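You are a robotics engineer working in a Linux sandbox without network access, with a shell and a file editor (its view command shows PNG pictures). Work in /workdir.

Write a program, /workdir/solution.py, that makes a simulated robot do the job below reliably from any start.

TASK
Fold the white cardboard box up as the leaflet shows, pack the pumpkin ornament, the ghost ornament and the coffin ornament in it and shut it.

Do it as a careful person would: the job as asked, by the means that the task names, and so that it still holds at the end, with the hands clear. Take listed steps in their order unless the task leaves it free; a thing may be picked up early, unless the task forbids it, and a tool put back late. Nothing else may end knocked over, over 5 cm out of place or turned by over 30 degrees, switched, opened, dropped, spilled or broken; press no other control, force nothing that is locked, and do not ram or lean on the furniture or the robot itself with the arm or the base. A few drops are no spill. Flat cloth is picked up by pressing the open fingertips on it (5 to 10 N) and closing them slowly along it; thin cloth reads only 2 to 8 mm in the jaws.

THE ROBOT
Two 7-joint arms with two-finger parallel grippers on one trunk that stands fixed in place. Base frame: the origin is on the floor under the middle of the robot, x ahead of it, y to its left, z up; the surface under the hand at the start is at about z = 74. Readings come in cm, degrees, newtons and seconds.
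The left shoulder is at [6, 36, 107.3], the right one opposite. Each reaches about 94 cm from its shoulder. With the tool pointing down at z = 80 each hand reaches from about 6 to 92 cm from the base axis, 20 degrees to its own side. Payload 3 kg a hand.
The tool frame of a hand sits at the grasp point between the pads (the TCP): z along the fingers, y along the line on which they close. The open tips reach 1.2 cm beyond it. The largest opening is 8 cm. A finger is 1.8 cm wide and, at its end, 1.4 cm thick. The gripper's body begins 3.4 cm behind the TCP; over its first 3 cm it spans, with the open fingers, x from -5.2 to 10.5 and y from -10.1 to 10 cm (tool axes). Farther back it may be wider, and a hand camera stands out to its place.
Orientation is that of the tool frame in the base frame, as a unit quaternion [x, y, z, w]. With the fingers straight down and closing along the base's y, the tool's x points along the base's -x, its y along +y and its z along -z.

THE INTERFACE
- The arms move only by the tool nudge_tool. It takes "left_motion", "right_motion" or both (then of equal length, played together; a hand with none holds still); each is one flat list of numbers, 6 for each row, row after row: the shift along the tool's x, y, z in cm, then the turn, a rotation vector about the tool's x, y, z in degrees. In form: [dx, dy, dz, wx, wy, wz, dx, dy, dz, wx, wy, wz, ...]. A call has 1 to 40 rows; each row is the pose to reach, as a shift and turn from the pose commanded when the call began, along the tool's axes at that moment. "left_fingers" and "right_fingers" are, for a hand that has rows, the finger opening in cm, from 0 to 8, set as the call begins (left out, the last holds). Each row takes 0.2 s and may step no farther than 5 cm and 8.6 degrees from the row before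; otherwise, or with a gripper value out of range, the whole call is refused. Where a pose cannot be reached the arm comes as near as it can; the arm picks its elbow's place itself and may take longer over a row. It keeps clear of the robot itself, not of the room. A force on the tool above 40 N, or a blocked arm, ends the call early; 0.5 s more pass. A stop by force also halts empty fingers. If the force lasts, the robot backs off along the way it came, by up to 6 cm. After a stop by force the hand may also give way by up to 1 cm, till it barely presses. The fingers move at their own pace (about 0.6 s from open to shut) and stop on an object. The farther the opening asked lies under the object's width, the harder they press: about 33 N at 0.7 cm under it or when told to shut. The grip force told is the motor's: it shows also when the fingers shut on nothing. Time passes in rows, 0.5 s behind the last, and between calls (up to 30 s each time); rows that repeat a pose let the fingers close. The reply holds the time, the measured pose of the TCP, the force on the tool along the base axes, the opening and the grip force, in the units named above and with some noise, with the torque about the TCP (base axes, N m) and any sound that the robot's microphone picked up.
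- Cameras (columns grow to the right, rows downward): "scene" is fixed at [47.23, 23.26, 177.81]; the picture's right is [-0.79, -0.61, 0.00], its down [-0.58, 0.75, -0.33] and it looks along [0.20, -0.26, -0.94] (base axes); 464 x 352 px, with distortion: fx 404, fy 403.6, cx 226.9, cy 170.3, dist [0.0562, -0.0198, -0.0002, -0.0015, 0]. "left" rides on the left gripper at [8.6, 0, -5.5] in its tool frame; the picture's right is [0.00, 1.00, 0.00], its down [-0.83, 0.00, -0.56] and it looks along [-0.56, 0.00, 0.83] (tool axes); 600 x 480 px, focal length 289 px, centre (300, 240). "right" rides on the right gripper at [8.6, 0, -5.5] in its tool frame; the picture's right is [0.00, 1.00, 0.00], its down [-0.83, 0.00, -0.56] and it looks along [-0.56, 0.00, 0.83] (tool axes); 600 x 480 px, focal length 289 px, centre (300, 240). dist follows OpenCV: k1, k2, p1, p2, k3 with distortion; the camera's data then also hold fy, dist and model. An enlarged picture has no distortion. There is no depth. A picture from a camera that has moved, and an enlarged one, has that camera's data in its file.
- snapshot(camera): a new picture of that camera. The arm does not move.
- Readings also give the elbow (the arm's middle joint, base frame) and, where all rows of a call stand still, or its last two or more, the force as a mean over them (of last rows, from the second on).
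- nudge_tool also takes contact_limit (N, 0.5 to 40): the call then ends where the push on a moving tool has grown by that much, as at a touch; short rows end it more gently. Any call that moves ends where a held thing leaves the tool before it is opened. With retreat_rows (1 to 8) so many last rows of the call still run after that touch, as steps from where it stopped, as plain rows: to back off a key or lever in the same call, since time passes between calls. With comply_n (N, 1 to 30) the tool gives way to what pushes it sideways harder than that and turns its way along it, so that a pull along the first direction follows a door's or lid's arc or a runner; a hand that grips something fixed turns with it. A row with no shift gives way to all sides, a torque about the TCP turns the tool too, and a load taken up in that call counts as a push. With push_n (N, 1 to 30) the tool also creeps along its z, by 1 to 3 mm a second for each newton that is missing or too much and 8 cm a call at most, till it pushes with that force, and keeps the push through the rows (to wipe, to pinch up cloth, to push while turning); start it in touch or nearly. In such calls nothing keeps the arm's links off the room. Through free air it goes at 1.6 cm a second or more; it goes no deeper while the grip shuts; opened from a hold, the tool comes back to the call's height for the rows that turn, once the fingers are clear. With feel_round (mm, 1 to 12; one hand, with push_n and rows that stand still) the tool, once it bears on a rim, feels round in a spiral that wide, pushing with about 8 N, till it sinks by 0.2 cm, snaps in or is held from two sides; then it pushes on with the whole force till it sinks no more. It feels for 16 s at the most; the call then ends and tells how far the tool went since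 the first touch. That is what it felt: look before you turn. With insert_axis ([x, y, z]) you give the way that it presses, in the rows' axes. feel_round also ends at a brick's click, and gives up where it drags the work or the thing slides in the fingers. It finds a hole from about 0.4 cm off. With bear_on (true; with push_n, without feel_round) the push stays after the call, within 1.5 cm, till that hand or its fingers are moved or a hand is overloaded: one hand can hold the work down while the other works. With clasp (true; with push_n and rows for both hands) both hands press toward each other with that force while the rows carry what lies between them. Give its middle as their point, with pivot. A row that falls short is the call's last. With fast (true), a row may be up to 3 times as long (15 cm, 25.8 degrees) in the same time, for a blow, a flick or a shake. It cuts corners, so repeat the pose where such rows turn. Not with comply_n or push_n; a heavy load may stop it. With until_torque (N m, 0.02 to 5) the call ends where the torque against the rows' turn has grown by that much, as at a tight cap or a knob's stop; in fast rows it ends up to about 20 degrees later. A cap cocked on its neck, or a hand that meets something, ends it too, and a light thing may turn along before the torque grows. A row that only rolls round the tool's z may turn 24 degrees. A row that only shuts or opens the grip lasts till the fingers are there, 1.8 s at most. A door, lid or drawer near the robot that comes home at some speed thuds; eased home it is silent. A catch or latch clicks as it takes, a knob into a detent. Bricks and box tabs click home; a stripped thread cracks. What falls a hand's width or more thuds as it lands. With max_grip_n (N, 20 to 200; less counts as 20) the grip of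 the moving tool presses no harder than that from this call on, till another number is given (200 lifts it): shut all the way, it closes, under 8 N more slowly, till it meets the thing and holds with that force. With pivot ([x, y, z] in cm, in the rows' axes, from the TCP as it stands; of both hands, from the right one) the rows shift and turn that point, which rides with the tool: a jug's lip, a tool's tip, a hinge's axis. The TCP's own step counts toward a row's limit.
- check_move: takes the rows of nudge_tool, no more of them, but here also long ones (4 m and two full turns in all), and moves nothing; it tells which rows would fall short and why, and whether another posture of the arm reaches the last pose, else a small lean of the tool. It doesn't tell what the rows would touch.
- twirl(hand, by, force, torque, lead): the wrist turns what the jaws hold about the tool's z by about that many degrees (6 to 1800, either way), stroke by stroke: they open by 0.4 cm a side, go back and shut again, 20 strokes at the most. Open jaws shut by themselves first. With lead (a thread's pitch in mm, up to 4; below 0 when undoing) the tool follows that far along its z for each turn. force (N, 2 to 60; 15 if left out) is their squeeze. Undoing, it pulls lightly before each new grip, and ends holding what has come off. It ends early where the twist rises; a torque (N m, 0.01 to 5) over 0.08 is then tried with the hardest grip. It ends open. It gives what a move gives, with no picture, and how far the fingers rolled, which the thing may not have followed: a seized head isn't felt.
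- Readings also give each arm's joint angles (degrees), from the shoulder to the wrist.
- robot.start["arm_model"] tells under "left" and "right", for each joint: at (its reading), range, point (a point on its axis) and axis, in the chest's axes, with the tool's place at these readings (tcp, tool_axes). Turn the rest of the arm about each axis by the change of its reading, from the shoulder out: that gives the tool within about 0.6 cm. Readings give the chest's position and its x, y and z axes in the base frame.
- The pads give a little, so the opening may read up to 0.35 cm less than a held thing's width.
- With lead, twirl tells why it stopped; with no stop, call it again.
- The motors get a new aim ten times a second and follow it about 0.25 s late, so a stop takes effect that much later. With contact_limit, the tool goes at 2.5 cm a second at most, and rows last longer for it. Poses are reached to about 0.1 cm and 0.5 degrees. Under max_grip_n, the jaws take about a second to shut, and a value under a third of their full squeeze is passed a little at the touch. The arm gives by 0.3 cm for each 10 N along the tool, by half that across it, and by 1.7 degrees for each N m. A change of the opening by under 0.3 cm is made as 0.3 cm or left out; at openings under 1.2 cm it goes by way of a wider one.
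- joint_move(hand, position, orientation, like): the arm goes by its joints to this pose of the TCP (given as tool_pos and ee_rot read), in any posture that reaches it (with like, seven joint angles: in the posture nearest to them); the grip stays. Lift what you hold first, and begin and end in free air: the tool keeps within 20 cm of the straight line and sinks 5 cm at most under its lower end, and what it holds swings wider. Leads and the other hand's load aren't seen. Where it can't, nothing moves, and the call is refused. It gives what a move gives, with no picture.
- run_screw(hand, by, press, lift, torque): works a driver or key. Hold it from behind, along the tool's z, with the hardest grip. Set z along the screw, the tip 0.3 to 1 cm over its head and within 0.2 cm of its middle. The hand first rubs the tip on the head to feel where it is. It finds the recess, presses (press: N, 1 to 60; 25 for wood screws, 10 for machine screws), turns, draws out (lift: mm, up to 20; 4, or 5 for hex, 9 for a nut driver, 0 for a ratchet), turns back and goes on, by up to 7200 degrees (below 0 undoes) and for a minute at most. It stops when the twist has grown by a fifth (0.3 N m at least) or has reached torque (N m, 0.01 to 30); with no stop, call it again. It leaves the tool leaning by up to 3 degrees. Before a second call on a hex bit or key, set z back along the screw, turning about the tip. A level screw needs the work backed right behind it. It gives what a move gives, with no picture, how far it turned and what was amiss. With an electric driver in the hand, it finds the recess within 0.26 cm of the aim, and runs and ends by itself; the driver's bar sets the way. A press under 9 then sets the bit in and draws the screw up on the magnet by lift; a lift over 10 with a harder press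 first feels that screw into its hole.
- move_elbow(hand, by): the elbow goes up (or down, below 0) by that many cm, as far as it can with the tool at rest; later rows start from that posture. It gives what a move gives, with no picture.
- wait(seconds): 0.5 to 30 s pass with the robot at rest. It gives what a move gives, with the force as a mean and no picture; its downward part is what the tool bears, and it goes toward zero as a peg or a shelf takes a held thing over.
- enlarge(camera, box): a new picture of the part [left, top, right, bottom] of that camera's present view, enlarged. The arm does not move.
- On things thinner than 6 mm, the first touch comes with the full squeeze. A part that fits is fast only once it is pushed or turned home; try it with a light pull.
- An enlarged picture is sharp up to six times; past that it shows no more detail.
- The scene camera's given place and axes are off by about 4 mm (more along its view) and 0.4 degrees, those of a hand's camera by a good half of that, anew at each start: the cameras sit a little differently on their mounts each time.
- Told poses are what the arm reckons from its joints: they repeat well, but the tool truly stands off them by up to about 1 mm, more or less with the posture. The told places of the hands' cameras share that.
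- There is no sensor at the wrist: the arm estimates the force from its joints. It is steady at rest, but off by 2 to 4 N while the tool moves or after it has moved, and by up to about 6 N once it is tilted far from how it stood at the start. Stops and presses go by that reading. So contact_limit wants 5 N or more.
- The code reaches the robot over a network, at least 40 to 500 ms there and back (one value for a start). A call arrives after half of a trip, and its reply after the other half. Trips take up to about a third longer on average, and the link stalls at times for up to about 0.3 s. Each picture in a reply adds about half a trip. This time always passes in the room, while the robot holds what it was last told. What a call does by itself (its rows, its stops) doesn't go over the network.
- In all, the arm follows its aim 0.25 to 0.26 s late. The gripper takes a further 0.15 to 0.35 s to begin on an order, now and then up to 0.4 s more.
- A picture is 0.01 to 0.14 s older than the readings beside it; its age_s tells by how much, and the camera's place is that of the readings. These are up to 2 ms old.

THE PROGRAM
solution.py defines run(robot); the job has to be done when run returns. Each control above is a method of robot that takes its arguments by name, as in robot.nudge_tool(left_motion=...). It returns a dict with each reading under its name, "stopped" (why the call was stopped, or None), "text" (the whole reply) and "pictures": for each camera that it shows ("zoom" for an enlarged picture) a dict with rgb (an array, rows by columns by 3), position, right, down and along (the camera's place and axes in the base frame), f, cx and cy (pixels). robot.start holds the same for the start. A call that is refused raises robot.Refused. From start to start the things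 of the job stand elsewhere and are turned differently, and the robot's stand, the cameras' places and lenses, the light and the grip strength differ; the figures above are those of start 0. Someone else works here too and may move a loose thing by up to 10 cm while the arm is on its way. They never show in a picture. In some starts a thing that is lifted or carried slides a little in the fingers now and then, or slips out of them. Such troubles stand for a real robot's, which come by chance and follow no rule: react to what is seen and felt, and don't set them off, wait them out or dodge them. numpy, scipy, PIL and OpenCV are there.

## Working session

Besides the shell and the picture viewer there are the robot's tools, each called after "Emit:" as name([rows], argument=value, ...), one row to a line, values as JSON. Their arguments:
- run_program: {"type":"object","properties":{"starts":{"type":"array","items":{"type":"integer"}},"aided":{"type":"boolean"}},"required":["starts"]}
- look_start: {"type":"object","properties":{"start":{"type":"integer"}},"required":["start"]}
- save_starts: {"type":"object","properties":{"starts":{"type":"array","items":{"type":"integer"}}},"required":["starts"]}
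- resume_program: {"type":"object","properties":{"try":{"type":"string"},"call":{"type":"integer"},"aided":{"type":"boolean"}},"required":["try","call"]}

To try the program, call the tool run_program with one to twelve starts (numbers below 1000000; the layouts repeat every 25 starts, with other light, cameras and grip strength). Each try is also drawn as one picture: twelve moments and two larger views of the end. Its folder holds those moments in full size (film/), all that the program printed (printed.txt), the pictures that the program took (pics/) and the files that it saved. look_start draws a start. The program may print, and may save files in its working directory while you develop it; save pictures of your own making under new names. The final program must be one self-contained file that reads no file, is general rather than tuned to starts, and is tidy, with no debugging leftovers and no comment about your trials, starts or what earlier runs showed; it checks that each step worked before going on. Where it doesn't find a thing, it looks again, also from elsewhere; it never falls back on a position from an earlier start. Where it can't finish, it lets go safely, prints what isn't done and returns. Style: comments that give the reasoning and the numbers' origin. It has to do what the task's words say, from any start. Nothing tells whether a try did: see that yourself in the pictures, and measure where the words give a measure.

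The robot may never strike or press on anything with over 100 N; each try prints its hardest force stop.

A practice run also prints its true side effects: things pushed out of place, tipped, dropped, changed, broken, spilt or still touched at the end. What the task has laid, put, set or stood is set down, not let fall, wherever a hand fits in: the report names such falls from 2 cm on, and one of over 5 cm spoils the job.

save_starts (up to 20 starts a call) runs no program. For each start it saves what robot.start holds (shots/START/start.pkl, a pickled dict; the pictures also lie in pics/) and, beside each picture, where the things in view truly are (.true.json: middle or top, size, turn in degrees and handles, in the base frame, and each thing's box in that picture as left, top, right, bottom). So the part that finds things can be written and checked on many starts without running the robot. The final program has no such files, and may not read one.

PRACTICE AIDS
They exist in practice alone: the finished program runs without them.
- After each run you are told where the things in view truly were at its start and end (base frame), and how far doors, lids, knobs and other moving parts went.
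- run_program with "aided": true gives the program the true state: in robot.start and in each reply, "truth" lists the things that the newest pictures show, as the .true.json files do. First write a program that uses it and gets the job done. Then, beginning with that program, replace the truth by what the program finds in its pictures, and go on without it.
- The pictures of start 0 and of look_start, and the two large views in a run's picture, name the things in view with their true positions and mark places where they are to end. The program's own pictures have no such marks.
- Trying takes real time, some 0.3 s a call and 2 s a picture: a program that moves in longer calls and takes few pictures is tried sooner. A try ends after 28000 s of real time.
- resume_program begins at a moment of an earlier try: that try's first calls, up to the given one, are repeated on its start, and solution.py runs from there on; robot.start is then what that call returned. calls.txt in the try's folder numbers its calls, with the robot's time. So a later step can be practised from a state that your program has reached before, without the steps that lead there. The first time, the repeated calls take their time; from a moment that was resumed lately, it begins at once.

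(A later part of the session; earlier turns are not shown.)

```bash
cd /workdir && sed -n 1,300p src/e_job.py
```

```text
# -------------------------------------------------------------------- the job

# A crease keeps about 0.62 of a bend that is held for some seconds, so a panel that is to stay
# upright has to be bent to 150 degrees or more. least is the smallest angle accepted afterwards.
Bend = namedtuple("Bend", "angle seconds least")
SIDE_BEND = Bend(151, 7, 72)  # the ears' roots meet the floor, so a side stays at only 80 to 85
EAR_BEND = Bend(160, 3, 80)
WING_BEND = Bend(168, 5, 85)
# The lid has no catch. Bent no further than this, the flap stays at about 62 degrees and
# springs against the inner wall hard enough to hold the lid shut.
FLAP_BEND = Bend(112, 3, 48)

WORK_X = 63.5    # here the near wing is over the table and the right arm reaches the far ears
FRONT_ROOM = 22.5  # mat needed from the base's middle: to get under the inner wall,
FLAP_ROOM = 37     # to get under the flap,
LID_STATION = 33   # and how far out a hand must be to rise while the other holds the lid
# (u, v) of each ornament in the box and whether the fingers close along v there. The fingers are
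# 2.5 cm thick at the walls' top, so the last one goes in crosswise.
SLOTS = {"ghost": (3.2, 2.3, True), "coffin": (-3.2, 2.3, True), "pumpkin": (-1.0, -3.0, False)}
GRIP_HEIGHT = 0.75  # fingertips above an ornament's underside, so that in the box the palm clears the walls


class Job(Lookout):

    # ---- holding and moving the box

    def hold_down(self, hand, v, lean):
        """Pin the card to the table; 28 N holds it against the 10 N it takes to lift an edge."""
        pose = resting(leaning(lean, self.outward(hand)), self.box.at(0, v, CARD))
        self.fly(hand, pose.up(1.2), fingers=0)
        self.press(hand, pose, 28)

    def palm_over(self, hand, distance, lean):
        """Hover with the palm across both side walls. Gives the pose in which it lies on them."""
        axes = leaning(lean, self.outward(hand), camera_on_top=False)
        pose = part_at(axes, [2, 0, PALM], self.box.origin + self.outward(hand) * distance + UP * HEIGHT)
        self.station(hand, axes, fingers=0)
        self.fly(hand, pose.up(1.5))
        return pose

    def shift_box(self, x, y):
        """Take the box by a wall and set it down at (x, y), with the lid straight to one side."""
        box = self.box
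        swing = wrapped(90 - 90 * box.lid_side - box.yaw)
        if np.hypot(x - box.x, y - box.y) < 1.2 and abs(swing) < 3:
            return
        if self.angle("front wall") > 80:
            hand, grip = box.front, Pose(box.at(0, -7.83, 3.9), tool_axes(-UP, -box.u))
            self.station(hand, grip.axes)
        else:  # by a side wall, abreast of the blank's middle
            place = box.at(-SIDE if self.angle(side_name(-1)) > SIDE_BEND.least else SIDE, 5, 3.7)
            hand, grip = "left", Pose(place, toward_shoulder("left", place, box.v))
        self.fly(hand, grip.up(3.5), fingers=4)
        self.move(hand, grip, step=1)
        self.work(hand, fingers=0, hold=4)

        # While the box turns, its ends are kept inside the free strip.
        stages = [box.moved(box.x + (x - box.x) * share, box.y + (y - box.y) * share, box.yaw + swing * share)
                  for share in np.linspace(0, 1, 9)]
        spans = [np.concatenate(list(stage.corners().values()))[:, 1] for stage in stages]
        bounds = np.r_[self.strip, spans[0], spans[-1]]
        way = []
        for stage, span in zip(stages, spans):
            aside = max(0, bounds.min() - span.min()) - max(0, span.max() - bounds.max())
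            way.append(grip.turned(box.origin, UP, stage.yaw - box.yaw)
                       .shifted(stage.origin - box.origin + [0, aside, 0.25]))
        self.move(hand, *way, way[-1].up(-0.25), step=1.2, swing=4, hold=1)
        self.work(hand, fingers=3.5, hold=3)
        self.move(hand, self.aim[hand].up(5))
        self.box = stages[-1]
        self.look(hand)

    def make_room(self, lid_room, x=WORK_X, front_room=FRONT_ROOM):
        """Shift the box till the free strip reaches that far on each side of its base."""
        right, left = (front_room, lid_room)[::self.box.lid_side]
        # Where the strip is too narrow, the left is the side to give: the mat ends before the shirts begin.
        y = max(min(self.box.y, self.strip[1] - left), self.strip[0] + right)
        for _ in range(2):  # a second time only if the wall slid in the fingers
            self.shift_box(x, y)

    # ---- bending a panel

    def lift_edge(self, hand, axes, crease, flat, length, lag=0.33, height=CLEAR):
        """Lift a flat panel, which no finger gets under, by the friction on its cut edge.

        crease is a point on the table under the crease and flat the way the panel lies from it.
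        The backs of the shut fingers push on the edge with about 10 N and rise along its arc.
        """
        lead = (tip_corners(axes) @ -flat).max() - resting(axes, np.zeros(3)).place @ flat

        def at(out, up):  # the leading finger's back that far out, the tips that far up
            return resting(axes, crease + flat * (out + lead) + UP * up)

        # The edge is under 3 mm high, so the height is taken by touch from the card itself.
        top = at(length - 1.5 - lead, CARD)
        self.fly(hand, top.up(1), fingers=0, height=height)
        level = self.feel(hand, top.up(0.15), 0.9) - top.place[2] + 0.06
        self.move(hand, top.up(0.6), at(length + 0.8, CARD + 0.6), step=1)
        self.move(hand, at(length + 0.8, level), step=0.3, hold=2)
        level -= self.lag(hand)[2]
        self.move(hand, at(length + 0.6, level), step=0.2)
        bite = 0.45
        for _ in range(4):
            self.move(hand, at(length - bite, level), step=0.22, hold=1)
            missing = lag - self.lag(hand) @ flat
            if missing < 0.05:
                break
            bite += min(0.45, 1.6 * missing)
        # Past 45 degrees the edge slides off the finger; the panel then stays at about 15.
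        self.move(hand, *(at((length - bite - min(0.15, angle / 100)) * cosd(angle),
                             level + (length - 0.3) * sind(angle)) for angle in steps(0, 45, 14 / length)), hold=1)
        self.move(hand, at(length + 2, length * sind(45)), step=0.6)

    def bend_inward(self, hand, name, axes, crease, flat, length, bend, height=CLEAR):
        """Lift a side or a wing, then get under it and bend it far past upright."""
        if self.angle(name) < 10:
            self.lift_edge(hand, axes, crease, flat, length, height=height)
        radius = length - 1.1

        def at(out, up):  # the shut fingers' leading back that far out from the crease
            return resting(axes, crease + flat * (out + THICK) + UP * up)

        def pushing(angle):  # up to upright the panel's edge slides on the finger, then the tip on the panel
            if angle <= 90:
                return at(length * cosd(angle) + CARD / 2 * sind(angle), max(0.3, length * sind(angle) - 0.95))
            return at(radius * cosd(angle) + CARD / 2 * sind(angle), radius * sind(angle) + CARD / 2 * (1 - cosd(angle)))

        if self.angle(name) >= 10:
            self.fly(hand, at(length + 2, 3), fingers=0, height=height)
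        self.move(hand, at(length + 1, 0.3), pushing(10), step=1)
        self.move(hand, *map(pushing, steps(10, bend.angle, 5)), hold=2)
        self.wait(bend.seconds)
        self.move(hand, *map(pushing, steps(bend.angle, 70, 9)), at(length * cosd(70) + 0.5, length + 1), hold=1)

    def expect(self, creases, least):
        low = [name for name in creases if self.angle(name) < least]
        if low:
            raise Trouble(f"the {' and the '.join(low)} did not stay bent")

    # ---- leaflet step 2: the sides

    def side_plan(self):
        """Which side to raise next, and which hand holds: the first way that both arms reach."""
        for su in (-1, 1):
            if self.angle(side_name(su)) >= SIDE_BEND.least:
                continue
            for holder, lifter in (HANDS[::-1], HANDS):
                toward = self.outward(holder)
                # Both poses are taken 2 cm too far out, to have some reach to spare.
                hold = resting(leaning(45, toward), self.box.origin + toward * 11.8 + [2, 0, 0])
                lift = resting(leaning(30, -toward), self.box.at(su * 16, 0, 0) + toward * 6.5 + [2, 0, 0])
                if all(self.reaches(hand, [pose.at_least(CLEAR), pose])
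                       for hand, pose in ((holder, hold), (lifter, lift))):
                    return su, holder, lifter
        raise Trouble("no side is in reach")

    def raise_side(self):
        su, holder, lifter = self.side_plan()
        end = 1 if holder == self.box.back else -1
        self.hold_down(holder, 11.8 * end, 45)
        self.look_down(lifter)
        # The push comes as near to the holding hand as the side's length allows, or the blank would turn.
        self.bend_inward(lifter, side_name(su), leaning(30, self.outward(lifter)),
                         self.box.at(su * SIDE, 6.5 * end, 0), self.box.u * su, WALL, SIDE_BEND)
        self.release(holder)
        self.look_down(lifter, side_name(su))
        self.park(holder)
        self.park(lifter)
        self.expect([side_name(su)], SIDE_BEND.least)

    def raise_sides(self):
        """The first where the blank lies; it then serves as a handle to bring the other in reach."""
        def standing():
            return sum(self.angle(side_name(su)) >= SIDE_BEND.least for su in (1, -1))

        if not standing():
            self.raise_side()
        self.make_room(FLAP_END + 1)
        if standing() < 2:
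            self.park("left")
            self.raise_side()

    # ---- leaflet step 3: the ears

    def fold_ear(self, hand, su, sv):
        box = self.box
        axes = leaning(30, box.v * sv)
        corners = tip_corners(axes)
        middle = corners.mean(0) * [1, 1, 0] + UP * corners[:, 2].min()

        def pushing(angle, up=2.6):  # 4.2 cm out on the ear, at half its height
            along = box.v * sv * cosd(angle) - box.u * su * sind(angle)
            outside = box.u * su * cosd(angle) + box.v * sv * sind(angle)
            gap = CARD / 2 + ((corners - middle) @ -outside).max()
            return Pose(box.at(su * 7.95, sv * EAR, up) + along * 4.2 + outside * gap - middle, axes)

        self.fly(hand, pushing(-15, 7), fingers=0, height=TABLE + 10)
        self.move(hand, pushing(-15), step=1.5)
        self.move(hand, *map(pushing, steps(-15, EAR_BEND.angle, 8)), hold=1)
        self.wait(EAR_BEND.seconds)
        self.move(hand, *map(pushing, steps(EAR_BEND.angle, 70, 14)), pushing(70, 7), hold=1)

    def fold_ears(self, sv):
        """Both ears at one end, while the other hand's palm keeps the sides from tipping."""
        worker, holder = (self.box.back, self.box.front)[::sv]
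        ears = [ear_name(su, sv) for su in (1, -1)]
        self.press(holder, self.palm_over(holder, 5.5, 25), 20)
        self.look(worker)
        for su in (1, -1):
            if self.angle(ear_name(su, sv)) < EAR_BEND.least:
                self.fold_ear(worker, su, sv)
        self.release(holder)
        self.station(holder)
        self.look(worker, *ears)
        self.expect(ears, EAR_BEND.least)

    # ---- leaflet steps 4 to 6: the front wall

    def jaws(self, inward, up, tilt, opening):
        """Fingers that close along v and point tilt degrees into the box.

        The inner finger's tip is inward from the front wall's crease and up from the table.
        """
        box = self.box
        axes = tool_axes(box.v * sind(tilt) - UP * cosd(tilt), -box.u)
        closing = box.v * cosd(tilt) + UP * sind(tilt)
        return Pose(box.at(0, inward - END, up) - closing * opening / 2 - axes[:, 2] * TIP, axes)

    def square_sides(self):
        """Draw the sides upright by the front ears and hold them so, or the front wall would wedge."""
        box = self.box
        palm = self.palm_over(box.back, 6.5, 30)
        on_ears = Pose(box.at(0, -EAR, 4.45 + TIP), leaning(0, -box.v, camera_on_top=False))
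        self.station(box.front, on_ears.axes, fingers=8)
        self.fly(box.front, on_ears.up(1.1))
        self.move(box.front, on_ears.up(0.2), step=0.2, hold=1)
        self.work(box.front, on_ears, fingers=6.2, hold=5)
        self.press(box.back, palm, 24)
        self.move(box.front, on_ears.up(3), step=1)
        self.box = box.folded({side_name(1): 90, side_name(-1): 90})

    def raise_front_wall(self):
        """Stand the wall up and start the bend at its top; it falls back to about 50 degrees."""
        box, hand = self.box, self.box.front
        if box.corners()["inner wall"][:, 2].max() < TABLE + 0.9:
            axes = self.jaws(0, 0, -6, 0).axes
            self.station(hand, axes)
            self.lift_edge(hand, axes, box.at(0, -END - WALL, 0), -box.v, INNER_END - END - WALL, lag=0.27)

        def tip(inward, up, lean=25):
            return part_at(leaning(lean, -box.v), [HALF_WIDE, 0, TIP], box.at(0, inward - END, up))

        self.move(hand, tip(-12, 7, 0).shifted(-box.v * 2), fingers=0)
        self.move(hand, tip(-11.3, 4, 0), tip(-11.3, 1, 0), step=1.5)
        self.move(hand, tip(-11.2, 0.25, 0), step=0.3)
        # Under the free edge, then on an arc of 6.4 cm round the wall's crease, just above its top.
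        self.move(hand, tip(-10.1, 0.35, 3), tip(-9.9, 1.2, 12), tip(-9.3, 2.4, 22), tip(-8, 3.4), tip(-6.3, 4.3),
                  tip(-4.6, 4.8), tip(-3.2, 5.7), tip(-1.6, 6.35), tip(0, 6.5), tip(0.7, 6.5),
                  step=0.5, swing=4, hold=1)
        self.wait(3)
        self.move(hand, tip(1.2, 7.6), tip(2.6, 7.3), tip(3.6, 6.2), step=0.5, hold=6)
        self.move(hand, tip(1, 8), tip(-3, 9), tip(-7, 10), step=1.2, hold=1)

    def roll_front_wall(self):
        """The outer finger stands the wall up while the inner one folds the inner wall down over the ears."""
        box, hand = self.box, self.box.front

        def at(*place):  # 5 cm off the middle, so the fingers take in an ear and one of the tabs
            return self.jaws(*place).shifted(box.u * -5)

        self.move(hand, at(-7.5, 9, 5, 4.6), at(-6.5, 7.4, 5, 4.6), fingers=4.6)
        self.move(hand, at(-2.3, 7.4, 15, 4.6), at(-0.2, 6.9, 30, 4.6), at(1.6, 6.6, 36, 4.6), at(3.6, 6.4, 36, 4.6),
                  step=0.5, swing=3, hold=1)
        self.move(hand, at(3.1, 6.2, 36, 4.6), at(3.3, 5.52, 32, 4.6), step=0.5, swing=3, hold=1)
        for place in ((3.26, 4.4, 26, 4.2), (3, 3.6, 20, 3.6), (2.63, 3, 15, 3), (2.8, 1.3, 3, 3), (1.9, 1.25, 0, 2.1)):
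            self.work(hand, at(*place), fingers=place[3], step=0.35, swing=3, hold=2)
        # The sides must be free to give for the last of the fold. The tabs scrape over the floor
        # only under the full grip, and drop into their slots once the palm presses on the top.
        self.release(box.back)
        self.work(hand, at(1.7, 1.25, 0, 2.1), fingers=0, step=0.2, hold=6)
        self.work(hand, fingers=0, hold=2, max_grip_n=20)
        self.work(hand, at(1.7, -0.3, 0, 2.1), step=0.15, hold=2)
        self.work(hand, fingers=1.6, hold=5, max_grip_n=200)
        self.work(hand, at(1.7, 2.5, 0, 2.1), step=0.5)
        self.move(box.back, self.aim[box.back].shifted(self.aim[box.back].axes[:, 2] * -8))
        self.move(hand, at(1.7, 7, 0, 2.1), fingers=3, step=1.5)

    def lock_front_wall(self):
        box = self.box
        if self.angle("front wall") > 82:
            return
        self.square_sides()
        self.look(box.front)
        self.raise_front_wall()
        self.roll_front_wall()
        self.station(box.back)
        self.box = self.box.folded({"wall top": 82, "inner wall": 98})
        self.look(box.front, "front wall")
        if self.angle("front wall") <= 82:  # it springs back unless the tabs hold it
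            raise Trouble("the inner wall's tabs did not lock")
```

```bash
cd /workdir && sed -n 300,600p src/e_job.py
```

```text
            raise Trouble("the inner wall's tabs did not lock")

    # ---- leaflet step 8: the flap and the wings

    def fold_flap(self):
        box, hand = self.box, self.box.back
        crease = box.at(-4.2, END + WALL + LID, 0)  # off the middle, to pass the other hand's camera
        length = FLAP_END - END - WALL - LID

        def tip(out, up, lean):
            return part_at(leaning(lean, box.v), [HALF_WIDE, 0, TIP], crease + box.v * out + UP * up)

        def pushing(angle):
            return against(leaning(42, box.v), crease + UP * CARD / 2, box.v, angle, 3.1)

        if self.angle("flap") < 10:
            axes = tool_axes(box.v * sind(6) - UP * cosd(6), -box.u)
            self.station(hand, axes, out=LID_STATION)
            self.lift_edge(hand, axes, crease, box.v, length)
            self.move(hand, self.aim[hand].up(2).shifted(box.v * 2), step=1.5)
        self.move(hand, tip(7, 4, 0), tip(5, 1, 0), fingers=0, step=1.5)
        self.move(hand, tip(4.8, 0.25, 0), step=0.3)
        self.move(hand, tip(3.9, 0.35, 3), tip(3.4, 1.3, 15), tip(2.3, 2.3, 30), step=0.4, swing=4)
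        self.move(hand, *map(pushing, steps(50, FLAP_BEND.angle, 5)), swing=4, hold=2)
        self.wait(FLAP_BEND.seconds)
        self.move(hand, *map(pushing, steps(FLAP_BEND.angle, 50, 9)), pushing(50).up(4).shifted(box.v), hold=1)

    def fold_wing(self, su):
        # The hands are too close here for this one to rise, so it comes and goes low, by the flap.
        box, hand = self.box, self.box.back
        gate = Pose(box.at(su * 11, 31, 6.5), leaning(30, box.v))
        axes = leaning(22, box.v)
        self.move(hand, gate, Pose(box.at(su * 12, 23, 6.5), axes))
        self.bend_inward(hand, wing_name(su), axes, box.at(su * WING, 23, 0), box.u * su, WING_WIDTH, WING_BEND,
                         height=gate.place[2])
        self.move(hand, self.aim[hand].at_least(gate.place[2]), gate)

    def fold_lid_panels(self):
        """These are bent while the lid still lies on the table, which alone can back their creases."""
        self.make_room(FLAP_ROOM, front_room=END + 4)
        back, front = self.box.back, self.box.front
        self.station(back, out=LID_STATION)
        self.station(front, leaning(38, -self.box.v))
        self.hold_down(front, 17.5, 38)
        self.look(back, out=LID_STATION)
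        if self.angle("flap") < FLAP_BEND.least:
            self.fold_flap()
        wings = [wing_name(su) for su in (1, -1)]
        for su in (1, -1):
            if self.angle(wing_name(su)) < WING_BEND.least:
                self.fold_wing(su)
        self.station(back, out=LID_STATION)
        self.release(front)
        self.station(front)
        self.look(back, "flap", *wings, out=LID_STATION)
        self.expect(["flap"], FLAP_BEND.least)
        self.expect(wings, WING_BEND.least)

    # ---- packing

    def bring_in_reach(self):
        """Upright, the right hand reaches 80 cm from its shoulder, and the slots lie up to 3.5 cm off the middle."""
        shoulder = SHOULDER["right"]
        if np.linalg.norm((self.box.origin - shoulder)[:2]) > 76.5:
            # The bent flap ends at v = 30.2, and a finger beside an ornament stands 2 cm over the board's edge.
            y = self.strip[0] + (33 if self.box.lid_side < 0 else FRONT_ROOM)
            x = shoulder[0] + np.sqrt(75.5 ** 2 - (y - shoulder[1]) ** 2)
            self.shift_box(np.clip(x, WORK_X - 4.5, WORK_X), y)
        self.station("left", leaning(33, self.outward("left")), out=LID_STATION)

    def take(self, name, middle, head):
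        """Grip the ornament across its width. Gives the pose at which it rests on what it lay on."""
        ornament = ORNAMENTS[name]
        axes = toward_shoulder("right", middle, head)
        low = part_at(axes, [0, 0, TIP], (middle + head * ornament.grip) * [1, 1, 0] + UP * TABLE)
        self.move("right", low.up(5), fingers=ornament.width + 1.4)
        self.move("right", low.up(2.4), step=1)
        grip = low.up(self.feel("right", low.up(1.25), 1.7) - low.place[2] + GRIP_HEIGHT)
        self.move("right", grip, step=0.5)
        self.work("right", fingers=0, hold=6, max_grip_n=25)
        if abs(self.opening("right") - ornament.width) > 0.8:
            raise Trouble(f"the fingers did not get the {name}")
        return grip

    def set_down(self, name, pose):
        """By touch, since the ornament may have slid in the fingers."""
        self.move("right", pose.up(1.2), step=1)
        self.feel("right", pose.up(0.6), 1.2)
        self.move("right", Pose(self.pose("right").place, pose.axes), step=0.3)
        self.move("right", fingers=ORNAMENTS[name].width + 0.7, hold=4, max_grip_n=200)
        self.move("right", pose.up(6), step=1.2)

    def pack(self, name):
        self.bring_in_reach()
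        middle, head = self.find_ornament(name)
        grip = self.take(name, middle, head)
        u, v, along_v = SLOTS[name]
        height = TABLE + HEIGHT + 0.8 + GRIP_HEIGHT + TIP  # no higher than the walls need
        try:
            self.look("left", out=20)
            self.station("left", out=LID_STATION)
            slot = self.box.at(u, v, CARD + GRIP_HEIGHT)
            axes = toward_shoulder("right", slot, self.box.u if along_v else self.box.v)
            end = part_at(axes, [(middle - grip.place) @ grip.axes[:, 0], 0, TIP], slot)
            self.move("right", grip.at_least(height), step=1.2)
            self.move("right", end.at_least(height), step=2.5, swing=6)
        except Dropped:
            raise
        except Trouble:
            self.move("right", grip.at_least(height), step=2.5)
            self.set_down(name, grip)
            raise
        self.set_down(name, end)
        self.fly("right", overhead("right", slot, 17))
        score, middle, _ = self.spot(name, slot, 8, 10)
        if score < 0.45 or np.linalg.norm((middle - slot)[:2]) > 1.3:
            raise Trouble(f"the {name} does not lie in its place")

    # ---- leaflet steps 7 and 9: the back wall and the lid

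    def raise_lid(self):
        """By the near wing, far enough that it stays 20 degrees up and a finger gets under it."""
        box, hand = self.box, self.box.back
        grip = Pose(box.at(-WING, 21.5, 3.9), leaning(46, box.v))  # palm clear of the wing and of the flap

        def swung(angle):
            return grip.turned(box.at(0, END, CARD / 2), np.cross(box.v, UP), angle)

        self.fly(hand, grip.up(5), fingers=2.4)
        self.move(hand, grip, step=1)
        self.work(hand, fingers=0, hold=4)
        self.move(hand, *map(swung, steps(0, 66, 4)), hold=10)
        self.move(hand, *map(swung, steps(66, 31, 6)), hold=1)
        self.work(hand, fingers=2.4, hold=3)
        self.move(hand, self.aim[hand].up(6))

    def swing_lid_over(self):
        """Push the back wall upright and the lid past it, ending with a press on the crease between them."""
        box, hand = self.box, self.box.back

        def pushing(wall, lid, radius, lean):
            crease = box.at(0, END + WALL * cosd(wall), CARD / 2 + WALL * sind(wall))
            return against(leaning(lean, box.v, camera_on_top=False), crease, box.v, wall + lid, radius)

        # Angles of the back wall and the lid, the finger's place on the lid and its lean. The wall's
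        # crease is the weaker, so it is upright before the wings come down between the sides.
        keys = np.array([(18, 0, 13.6, 42), (45, 3, 13.6, 42), (79, 9, 13, 42), (90, 20, 12, 40),
                         (90, 40, 6, 35), (90, 50, 3, 30), (90, 58, 1.5, 28)])
        start = pushing(*keys[0])
        self.station(hand, start.axes, fingers=0, out=LID_STATION)
        self.move(hand, start.shifted(box.v * 5), start, step=1.5)
        for a, b in zip(keys, keys[1:]):
            size = max(abs((b - a)[:2].sum()) / 4, abs(b[2] - a[2]) / 0.8)
            self.move(hand, *(pushing(*a + (b - a) * share) for share in steps(0, 1, 1 / size)))
        crease = part_at(leaning(28, box.v, camera_on_top=False), [0.55, 0, TIP], box.at(0, 8.22, 5.17))
        self.press(hand, crease, 20, touching=True)

    def tuck_flap(self):
        """One finger brings the lid down while the other bends the flap in to pass the wall's top."""
        box, hand = self.box, self.box.front

        def ray(angle):
            return np.array([cosd(angle), sind(angle)])

        def cupping(lid):  # the upper finger 2 cm before the flap's crease, the lower 2 cm down the flap
            hinge, flap = np.array([2 * END + 0.3, HEIGHT]), lid + 103
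            upper = hinge + (LID - 2) * ray(lid) + CARD / 2 * ray(lid - 90)
            span = upper - (hinge + LID * ray(lid) + 2 * ray(flap) + CARD / 2 * ray(flap - 90))
            return *upper, np.degrees(np.arctan2(span[1], span[0])), np.linalg.norm(span)

        start = self.jaws(*cupping(153))
        away = start.up(4).shifted(box.v * -9)
        self.move(hand, self.aim[hand].up(1).shifted(box.v * -6), Pose(away.place, self.aim[hand].axes))
        self.move(hand, away, start.shifted(start.axes[:, 2] * -3), fingers=cupping(153)[3])
        self.move(hand, start, step=0.4, hold=1)
        self.move(hand, *(self.jaws(*cupping(lid)) for lid in steps(153, 167, 1)), hold=1)
        inward, up, tilt, _ = cupping(167)
        self.work(hand, self.jaws(inward, up, tilt - 8, 5.5), fingers=5.5, step=0.5, hold=2)

    def press_lid_home(self):
        hand = self.box.front
        self.move(hand, self.jaws(3.3, 5.6, 15, 5.5), step=0.3, swing=2, hold=1)
        self.move(hand, self.jaws(3.3, HEIGHT - 0.2, 15, 5.5), step=0.2, hold=10)

    def lid_angle(self):
        """180 when the lid lies level on the box."""
        return self.angle("back wall") + self.angle("lid")

    def shut(self):
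        back, front = self.box.back, self.box.front
        self.station(back, out=LID_STATION)
        if self.lid_angle() < 150:
            # Leaning this far, the front hand holds the box and stays out of the lid's way.
            on_wall = resting(leaning(55, -self.box.v), self.box.at(0, -EAR, HEIGHT + 0.05), 5)
            self.station(front, on_wall.axes, fingers=5)
            self.fly(front, on_wall.up(1.2))
            self.press(front, on_wall, 16)
            self.look(back, out=LID_STATION)
            if self.angle("back wall") < 18:
                self.raise_lid()
                self.look(back, "back wall", out=LID_STATION)
                self.expect(["back wall"], 15)
            self.swing_lid_over()
            self.release(front)
            self.tuck_flap()
        else:  # the flap is in already and only the last push is lacking
            above = self.jaws(3.3, 10, 15, 5.5)
            self.station(front, above.axes, fingers=5.5)
            self.fly(front, above)
        self.press_lid_home()
        for hand in (back, front):
            self.release(hand)
            self.station(hand)
        self.wait(5)  # a lid that isn't held by its flap opens within this time
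        self.box = self.box.folded({"back wall": 88, "lid": 92, "flap": 87})
        self.look(front, "lid")
        if self.lid_angle() < 175:
            raise Trouble("the lid did not stay shut")

    # ---- when something goes wrong

    def let_go(self):
        """Open a little, back away along the fingers, and then each hand to its own side."""
        for stage in ("open", "back", "aside"):
            for hand, side in zip(HANDS, (1, -1)):
                here = self.pose(hand)
                try:
                    if stage == "open":
                        self.move(hand, here, fingers=min(8, self.opening(hand) + 1), step=0.5, hold=3,
                                  max_grip_n=200)
                    elif here.place[2] < CLEAR:
                        shift = here.axes[:, 2] * -4 if stage == "back" else np.array([0, 8 * side, 6])
                        self.move(hand, here.shifted(shift), step=1)
                except Trouble:
                    pass  # a hand that is stopped here still gets its next stage


def run(robot):
    job = Job(robot)
    # What is to be done, the step that does it, and the creases that it may leave at any angle.
    plan = [
        ("find the blank", lambda: job.strip or job.find_box(), ()),
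        ("raise the sides", job.raise_sides, [side_name(su) for su in (1, -1)]),
        ("fold the back ears", lambda: job.fold_ears(1), [ear_name(su, 1) for su in (1, -1)]),
        ("fold the front ears", lambda: job.fold_ears(-1), [ear_name(su, -1) for su in (1, -1)]),
        ("lock the front wall", job.lock_front_wall, ["front wall", "wall top", "inner wall"]),
        ("fold the flap and the wings", job.fold_lid_panels, ["flap", wing_name(1), wing_name(-1)]),
        *((f"pack the {name}", lambda name=name: job.pack(name), ()) for name in SLOTS),
        ("shut the lid", job.shut, ["back wall", "lid", "flap"]),
        ("take the hands away", lambda: [job.park(hand) for hand in HANDS], ()),
    ]
    for number, (what, step, creases) in enumerate(plan):
        for attempt in range(4):
            try:
                if attempt:
                    job.find_box(creases)
                step()
                break
            except (Trouble, robot.Refused) as trouble:
                print(f"Trying to {what}: {trouble}")
                job.let_go()
        else:
            print("Not done:", "; ".join(entry[0] for entry in plan[number:]))
            return
    print("The box is folded, packed and shut.")
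```

```bash
cd /workdir && cat dev.py build.py last.sh ed.py; nproc; free -g
```

```text
# ======================= development tail =======================
import builtins, json, pickle, time, traceback
np.set_printoptions(precision=2, suppress=True, linewidth=200)
def print(*a):
    with open('log.txt', 'a') as f: builtins.print(*a, file=f)
TRACE = [0]
class Spy:
    def __init__(s, robot): s.r = robot; s.start = robot.start; s.Refused = robot.Refused; s.n = N0; s.t = robot.start['t']; s.T = {}; s.note(robot.start)
    def note(s, r):
        s.t = r.get('t', s.t); t = r.get('truth') or []
        if isinstance(t, dict): t = t.get('things', [])
        s.now = {x['name'].replace('white cardboard box ', '').replace('white cardboard box', 'box'): x for x in t}; s.T.update(s.now)
    def __getattr__(s, k):
        def call(**kw):
            r = getattr(s.r, k)(**kw); s.n += 1; s.note(r)
            for l in r['text'].split('\n'):
                if l.startswith('heard') or 'out of reach' in l or (k == 'check_move' and 'every row' not in r['text']): print(f'  [{s.n}] {l[:170]}')
            if TRACE[0] and k == 'nudge_tool':
                c = changes(JOB)
                if c: print(f'    [{s.n}]', c, *(f'{h[0]}w{r[h + "_grip_width"]}' for h in HANDS if h + '_motion' in kw))
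            if r.get('stopped'): print(f'  [{s.n}] STOP', r['stopped'][:150])
            return r
        return call
def short(n): return ''.join(w[0] for w in n.split()).upper() if ' ' in n else n
def true_angles(job, T):
    far, near = ('right', 'left') if job.box.lid_side > 0 else ('left', 'right'); out = {}
    for n in PANELS:
        k = n.replace('far', far).replace('near', near).replace('wing', 'lid wing').replace('flap', 'lid flap')
        if k in T and 'now' in T[k]: out[n] = T[k]['now']
    return out
def nm(n): return {'far wing': 'fw', 'near wing': 'nw'}.get(n, short(n))
LAST = {}
def changes(job):
    if not job.box: return ''
    out = []; b = job.robot.T.get('box')
    if b:
        d = np.round([b['centre'][0] - job.box.x, b['centre'][1] - job.box.y], 1)
        if np.abs(d).max() > .15: out.append(f'off{d}')
    for n, a in true_angles(job, job.robot.now).items():
        if abs(a - LAST.get(n, 0)) > 1.9: LAST[n] = a; out.append(f'{nm(n)}={a:.0f}')
    return ' '.join(out)
_fit, _init, _pic, _match = fit_box, Job.__init__, Job.picture, match_ornament
FIT = {}
def fit_box(*a, **k):
    r = _fit(*a, **k); FIT['share'] = r[1]; FIT['box'] = r[0]; return r
def match_ornament(name, plan):
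    r = _match(name, plan); t = JOB.robot.T.get(name + ' ornament')
    print(f'  [{JOB.robot.n}] {name} s{r[0]:.2f} {r[1][:2]} {np.degrees(np.arctan2(r[2][1], r[2][0])) - 90:.0f}', *([t['centre'], t['yaw'], t['tilt']] if t else [])); return r
def init(s, robot):
    global JOB; JOB = s; _init(s, robot)
    if STATE:
        s.aim = {h: Pose(np.array(p), np.array(R)) for h, (p, R) in STATE['aim'].items()}; s.box = Box(*STATE['box'])
        s.mounts = {k: np.array(v) for k, v in STATE['mounts'].items()}; s.strip = tuple(STATE['strip'])
def picture(s, cam):
    p = _pic(s, cam); p.n = s.robot.n; return p
Job.__init__, Job.picture = init, picture
_measure = Job.measure
def measure(s, pictures, creases=(), **k):
    prior = s.box; t0 = time.process_time(); mounts = [p.mount for p in pictures]; FIT.clear()
    try: _measure(s, pictures, creases, **k); err = None
    except Trouble as e: err = e
    b = s.robot.T.get('box'); A = true_angles(s, s.robot.T); got = FIT['box']
    with open('looks.pkl', 'ab') as f: pickle.dump(dict(pics=[(p.n, p.camera, p.mount, p.blockers) for p in pictures], prior=(prior.x, prior.y, prior.yaw, prior.angles), creases=list(creases), true=b and (*b['centre'][:2], b['yaw'], A)), f)
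    o = f'  [{s.robot.n}] look {pictures[0].camera[0]} s{FIT["share"]:.2f} ({got.x:.1f},{got.y:.1f},{got.yaw:.0f})'
    if b: o += f' e{np.array([got.x - b["centre"][0], got.y - b["centre"][1], wrapped(got.yaw - b["yaw"])])}'
    o += ''.join(f' {nm(n)}={a:.0f}' + (f'/{A[n]:.0f}' if n in A else '') for n, a in got.angles.items() if n in creases or abs(a - A.get(n, a)) > 4)
    print(o + (f' {time.process_time() - t0:.0f}s' if time.process_time() - t0 > 4 else ''))
    if HELP and b:
        bad = err or np.hypot(got.x - b['centre'][0], got.y - b['centre'][1]) > .3 or any(abs(a - A.get(n, a)) > 8 for n, a in got.angles.items())
        if bad: print('   ^ truth used'); s.box = Box(*b['centre'][:2], b['yaw'], {n: A.get(n, a) for n, a in got.angles.items()}); return
    if err: raise err
Job.measure = measure
SKIP = [STATE['key']] if STATE else []
def top(name):
    f = getattr(Job, name)
    def g(s, *a):
        key = f'{name}{list(a)}'
        if SKIP:
            if key != SKIP[0]: return
            SKIP.pop()
        if UNTIL and key.startswith(UNTIL): raise SystemExit
        TRACE[0] = bool(TRACED) and key.startswith(TRACED)
        with open('state.jsonl', 'a') as o: o.write(json.dumps(dict(key=key, n=s.robot.n, t=s.robot.t, aim={h: [p.tolist(), R.tolist()] for h, (p, R) in s.aim.items()}, box=[s.box.x, s.box.y, s.box.yaw, s.box.angles], mounts={k: v.tolist() for k, v in s.mounts.items()}, strip=list(s.strip)), default=float) + '\n')
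        print(f'== [{s.robot.n}] {key} t{s.robot.t:.0f}' + (f' strip{np.array(s.strip)}' if name == 'raise_sides' else '')); return f(s, *a)
    setattr(Job, name, g)
for n in 'raise_sides fold_ears lock_front_wall fold_lid_panels pack shut'.split(): top(n)
def sub(name):
    f = getattr(Job, name)
    def g(s, *a, **k):
        r = f(s, *a, **k); h = a[0] if a and isinstance(a[0], str) and a[0] in HANDS else None
        o = f' lag{s.lag(h)} F{s.reading[h + "_force"][2]:.0f}' if name == 'press' else f' z{r:.2f}' if name == 'feel' else f' w{s.opening("right")}' if name == 'take' else ''
        c = changes(s)
        if VERBOSE or c: print(f'  [{s.robot.n}] {name}{o} {c}')
        return r
    setattr(Job, name, g)
for n in 'press feel lift_edge bend_inward fold_ear square_sides raise_front_wall roll_front_wall fold_flap take set_down raise_lid swing_lid_over tuck_flap press_lid_home'.split(): sub(n)
_let = Job.let_go; FAILS = [0]
def let_go(s):
    print('   at', ' < '.join(f'{f.name}' for f in traceback.extract_tb(__import__('sys').exc_info()[2])[::-1] if f.name not in ('g', 'run', '<lambda>', 'call')), changes(s), {h[0]: s.pose(h).place for h in HANDS})
    FAILS[0] += 1
    if FAILS[0] > MAXFAIL: raise SystemExit
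    _let(s)
Job.let_go = let_go
_run = run
def run(robot):
    spy = Spy(robot)
    try: _run(spy)
    except SystemExit: print('dev stop')
    except Exception: print(traceback.format_exc()[-900:])
    print(f'end [{spy.n}] t{spy.t:.0f}')
"""build.py final | build.py [try key] [HELP=1] [UNTIL=key] [MAXFAIL=n] [VERBOSE=0]"""
import sys,glob,json
src=''.join(open(f).read() for f in sorted(glob.glob('/workdir/src/*.py')))
args=[a for a in sys.argv[1:] if '=' not in a]; opt=dict(HELP=0,UNTIL=None,MAXFAIL=3,VERBOSE=1,TRACED='',STATE=None,N0=0)
for a in sys.argv[1:]:
    if '=' in a: k,v=a.split('=',1); opt[k]=int(v) if v.isdigit() else v
if args==['final']: open('/workdir/solution.py','w').write(src); sys.exit()
if args:
    d=glob.glob(f'/workdir/runs/{args[0]}*')[0]; S=[json.loads(l) for l in open(d+'/state.jsonl')]
    S=[s for s in S if s['key'].startswith(args[1]) or str(s['n'])==args[1]][0]; opt['STATE']=S; opt['N0']=S['n']
    print('resume',d.split('/')[-1],'call',S['n'],S['key'],'t',S['t'],[l.strip() for l in open(d+'/calls.txt') if l.split()[0]==str(S['n'])])
open('/workdir/solution.py','w').write(src+'\n'+''.join(f'{k} = {v!r}\n' for k,v in opt.items())+open('/workdir/dev.py').read())
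#!/bin/bash
cat $(ls -d /workdir/runs/* | tail -1)/log.txt | cut -c1-${1:-200}
class Ed:
    def __init__(s,f): s.f='/workdir/src/'+f; s.s=open(s.f).read()
    def __call__(s,a,b):
        assert s.s.count(a)==1,(a,s.s.count(a)); s.s=s.s.replace(a,b); open(s.f,'w').write(s.s)
A,V,M,L,J=[lambda a,b,f=f: Ed(f)(a,b) for f in ('a_model.py','b_vision.py','c_motion.py','d_look.py','e_job.py')]
2
               total        used        free      shared  buff/cache   available
Mem:               3           0           3           0           0           3
Swap:              0           0           0
```

```bash
cd /workdir && grep -n "raise\|def " lib3.py | head -60; grep -n "def raise_lid" -A22 lib3.py e2*.py | head -80; sed -n '/shut/,$p' runs/049_start0/log.txt | cut -c1-220 | head -50
```

```text
1:def touch(R,H,d,a,r):
7:    def shift(s,box,dv):
10:    def flap(s,box,goal=163):
13:    def flap2(s,box,R,goal):
15:        def E(x,z,t):
22:    def wing(s,box,sg,goal=158,z0=None):
25:    def raise_lid(s,box,up=66):
29:        s.one(h,[(H+rot(ax,a)@(p-H),rot(ax,a)@R) for a in steps(0,up,4)],hold=10); s.S('raised',h)
32:    def lidpose(s,box,bw,th,r,lean):
34:    def stroke(s,box,keys,tag):
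40:    def grab_shift(s,box,goal):
44:    def shut(s,box):
52:    def tuck(s,box):
54:        def Q(th,ps,r=2.3,lean=45):
lib3.py:25:    def raise_lid(s,box,up=66):
lib3.py-26-        h=box.F; R=post(55,-box.v); s.station(box,h,R); s.bear(h,low(R,box.at(0,-7.88,5.1),5),16,w=5)
lib3.py-27-        h=box.B; R=post(46,box.v); p=box.at(-7.29,23.5,2.9); H=box.at(0,8.15,.14); ax=np.cross(box.v,UP)
lib3.py-28-        s.travel(h,(p+UP*5,R),f=2.4); s.one(h,[(p,R)],step=1); s.do(h,(p,R),f=0,hold=4); s.S('pinched',h)
lib3.py-29-        s.one(h,[(H+rot(ax,a)@(p-H),rot(ax,a)@R) for a in steps(0,up,4)],hold=10); s.S('raised',h)
lib3.py-30-        s.one(h,[(H+rot(ax,a)@(p-H),rot(ax,a)@R) for a in steps(up,31,6)],hold=1); s.do(h,s.cmd[h],f=2.4,hold=3)
lib3.py-31-        p,R=s.cmd[h]; s.one(h,[(p+UP*6,R)]); s.S('let go',h)
lib3.py-32-    def lidpose(s,box,bw,th,r,lean):
lib3.py-33-        return touch(post(lean,box.v,-1),box.at(0,8.15+4.91*cosd(bw),.14+4.91*sind(bw)),box.v,bw+th,r)
lib3.py-34-    def stroke(s,box,keys,tag):
lib3.py-35-        way=[]
lib3.py-36-        for a,b in zip(keys,keys[1:]):
lib3.py-37-            a,b=np.array(a,float),np.array(b,float); n=int(max(abs(b[0]+b[1]-a[0]-a[1])/4,abs(b[2]-a[2])/.8,abs(b[3]-a[3])/4,1)+.99)
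lib3.py-38-            way+=[s.lidpose(box,*(a+(b-a)*i/n)) for i in range(1,n+1)]
lib3.py-39-        s.one(box.B,way,hold=2); s.S(tag,box.B); s.hear()
lib3.py-40-    def grab_shift(s,box,goal):
lib3.py-41-        h=box.F; R=frame(-UP,-box.u); p=box.at(0,-7.83,3.9)
lib3.py-42-        s.station(box,h,R); s.travel(h,(p+UP*4,R),f=4); s.one(h,[(p,R)],step=1); s.do(h,(p,R),f=0,hold=4)
lib3.py-43-        q=goal.at(0,-7.83,3.9); s.one(h,[(p+UP*.2,R),(q+UP*.2,R),(q,R)],step=1); s.do(h,s.cmd[h],f=3,hold=3); s.S('shifted')
lib3.py-44-    def shut(s,box):
lib3.py-45-        h=box.B; p,R=s.lidpose(box,18,0,13.6,42); q=box.at(0,33,16); s.one(h,[(q,s.cmd[h][1])]); s.travel(h,(q,R),f=0)
lib3.py-46-        s.one(h,[(p+box.v*5,R),(p,R)],step=1.5)
lib3.py-47-        K=[(18,0,13.6,42),(45,3,13.6,42),(79,9,13,42),(90,20,12,40),(90,40,6,35),(90,50,3,30),(90,58,1.5,28)]
== [462] shut[] t882
  [473] press lag[ 0.06 -0.07  0.55] F15 off[-0.  2.]
  [477] look r s0.68 (60.5,15.3,180) e[ 0.04 -1.12 -0.09] NS=84/89 flap=53/29
   ^ truth used
  [485] raise_lid off[0.1 1. ] lid=12 nw=90
Trying to shut the lid: the right hand found nothing to press on
   at press < swing_lid_over < shut off[0.  3.6] lid=126 fw=105 nw=106 {'l': array([60.33, 22.85, 79.02]), 'r': array([60.33,  7.88, 78.15])}
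  [531] look l s0.00 (103.5,24.7,-90) e[42.93  2.78 90.  ] flap=0/42 BW=0/0 lid=0/70
   ^ truth used
== [531] shut[] t1018
  [539] press lag[0.17 0.19 0.58] F14 flap=42
  [543] look r s0.36 (60.9,22.1,-180) e[0.25 0.19 0.05]
   ^ truth used
  [551] raise_lid lid=76 fw=94 nw=95
  [559] STOP stopped in row 3 (right hand): the force on the tool passed its limit at 48 N (the readings are from after the stop); the commanded pose is now the me
Trying to shut the lid: stopped in row 3 (right hand): the force on the tool passed its limit at 48 N (the readings are from after the stop); the commanded pose is now the measured one
   at move < swing_lid_over < shut lid=94 flap=122 {'l': array([60.67, 30.46, 80.62]), 'r': array([60.61, 16.31, 85.11])}
  [589] look l s0.00 (103.6,23.8,-84) e[43.03  2.01 95.76] flap=69/68 BW=105/-0 lid=72/70
   ^ truth used
== [589] shut[] t1133
  [597] press lag[0.17 0.12 0.5 ] F13 flap=68
  [601] look r s0.37 (60.4,22.0,-180) e[-0.18  0.19  0.43]
   ^ truth used
  [609] raise_lid lid=76
  [617] STOP stopped in row 4 (right hand): the force on the tool passed its limit at 42 N (the readings are from after the stop); the commanded pose is now the me
Trying to shut the lid: stopped in row 4 (right hand): the force on the tool passed its limit at 42 N (the readings are from after the stop); the commanded pose is now the measured one
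   at move < swing_lid_over < shut off[0.2 0. ] lid=80 flap=72 {'l': array([60.65, 30.35, 80.63]), 'r': array([61.13, 14.88, 85.07])}
dev stop
end [617] t1197
```

```bash
cd /workdir && python3 build.py HELP=1 TRACED=shut VERBOSE=0 MAXFAIL=2
```

```text
(no output)
```

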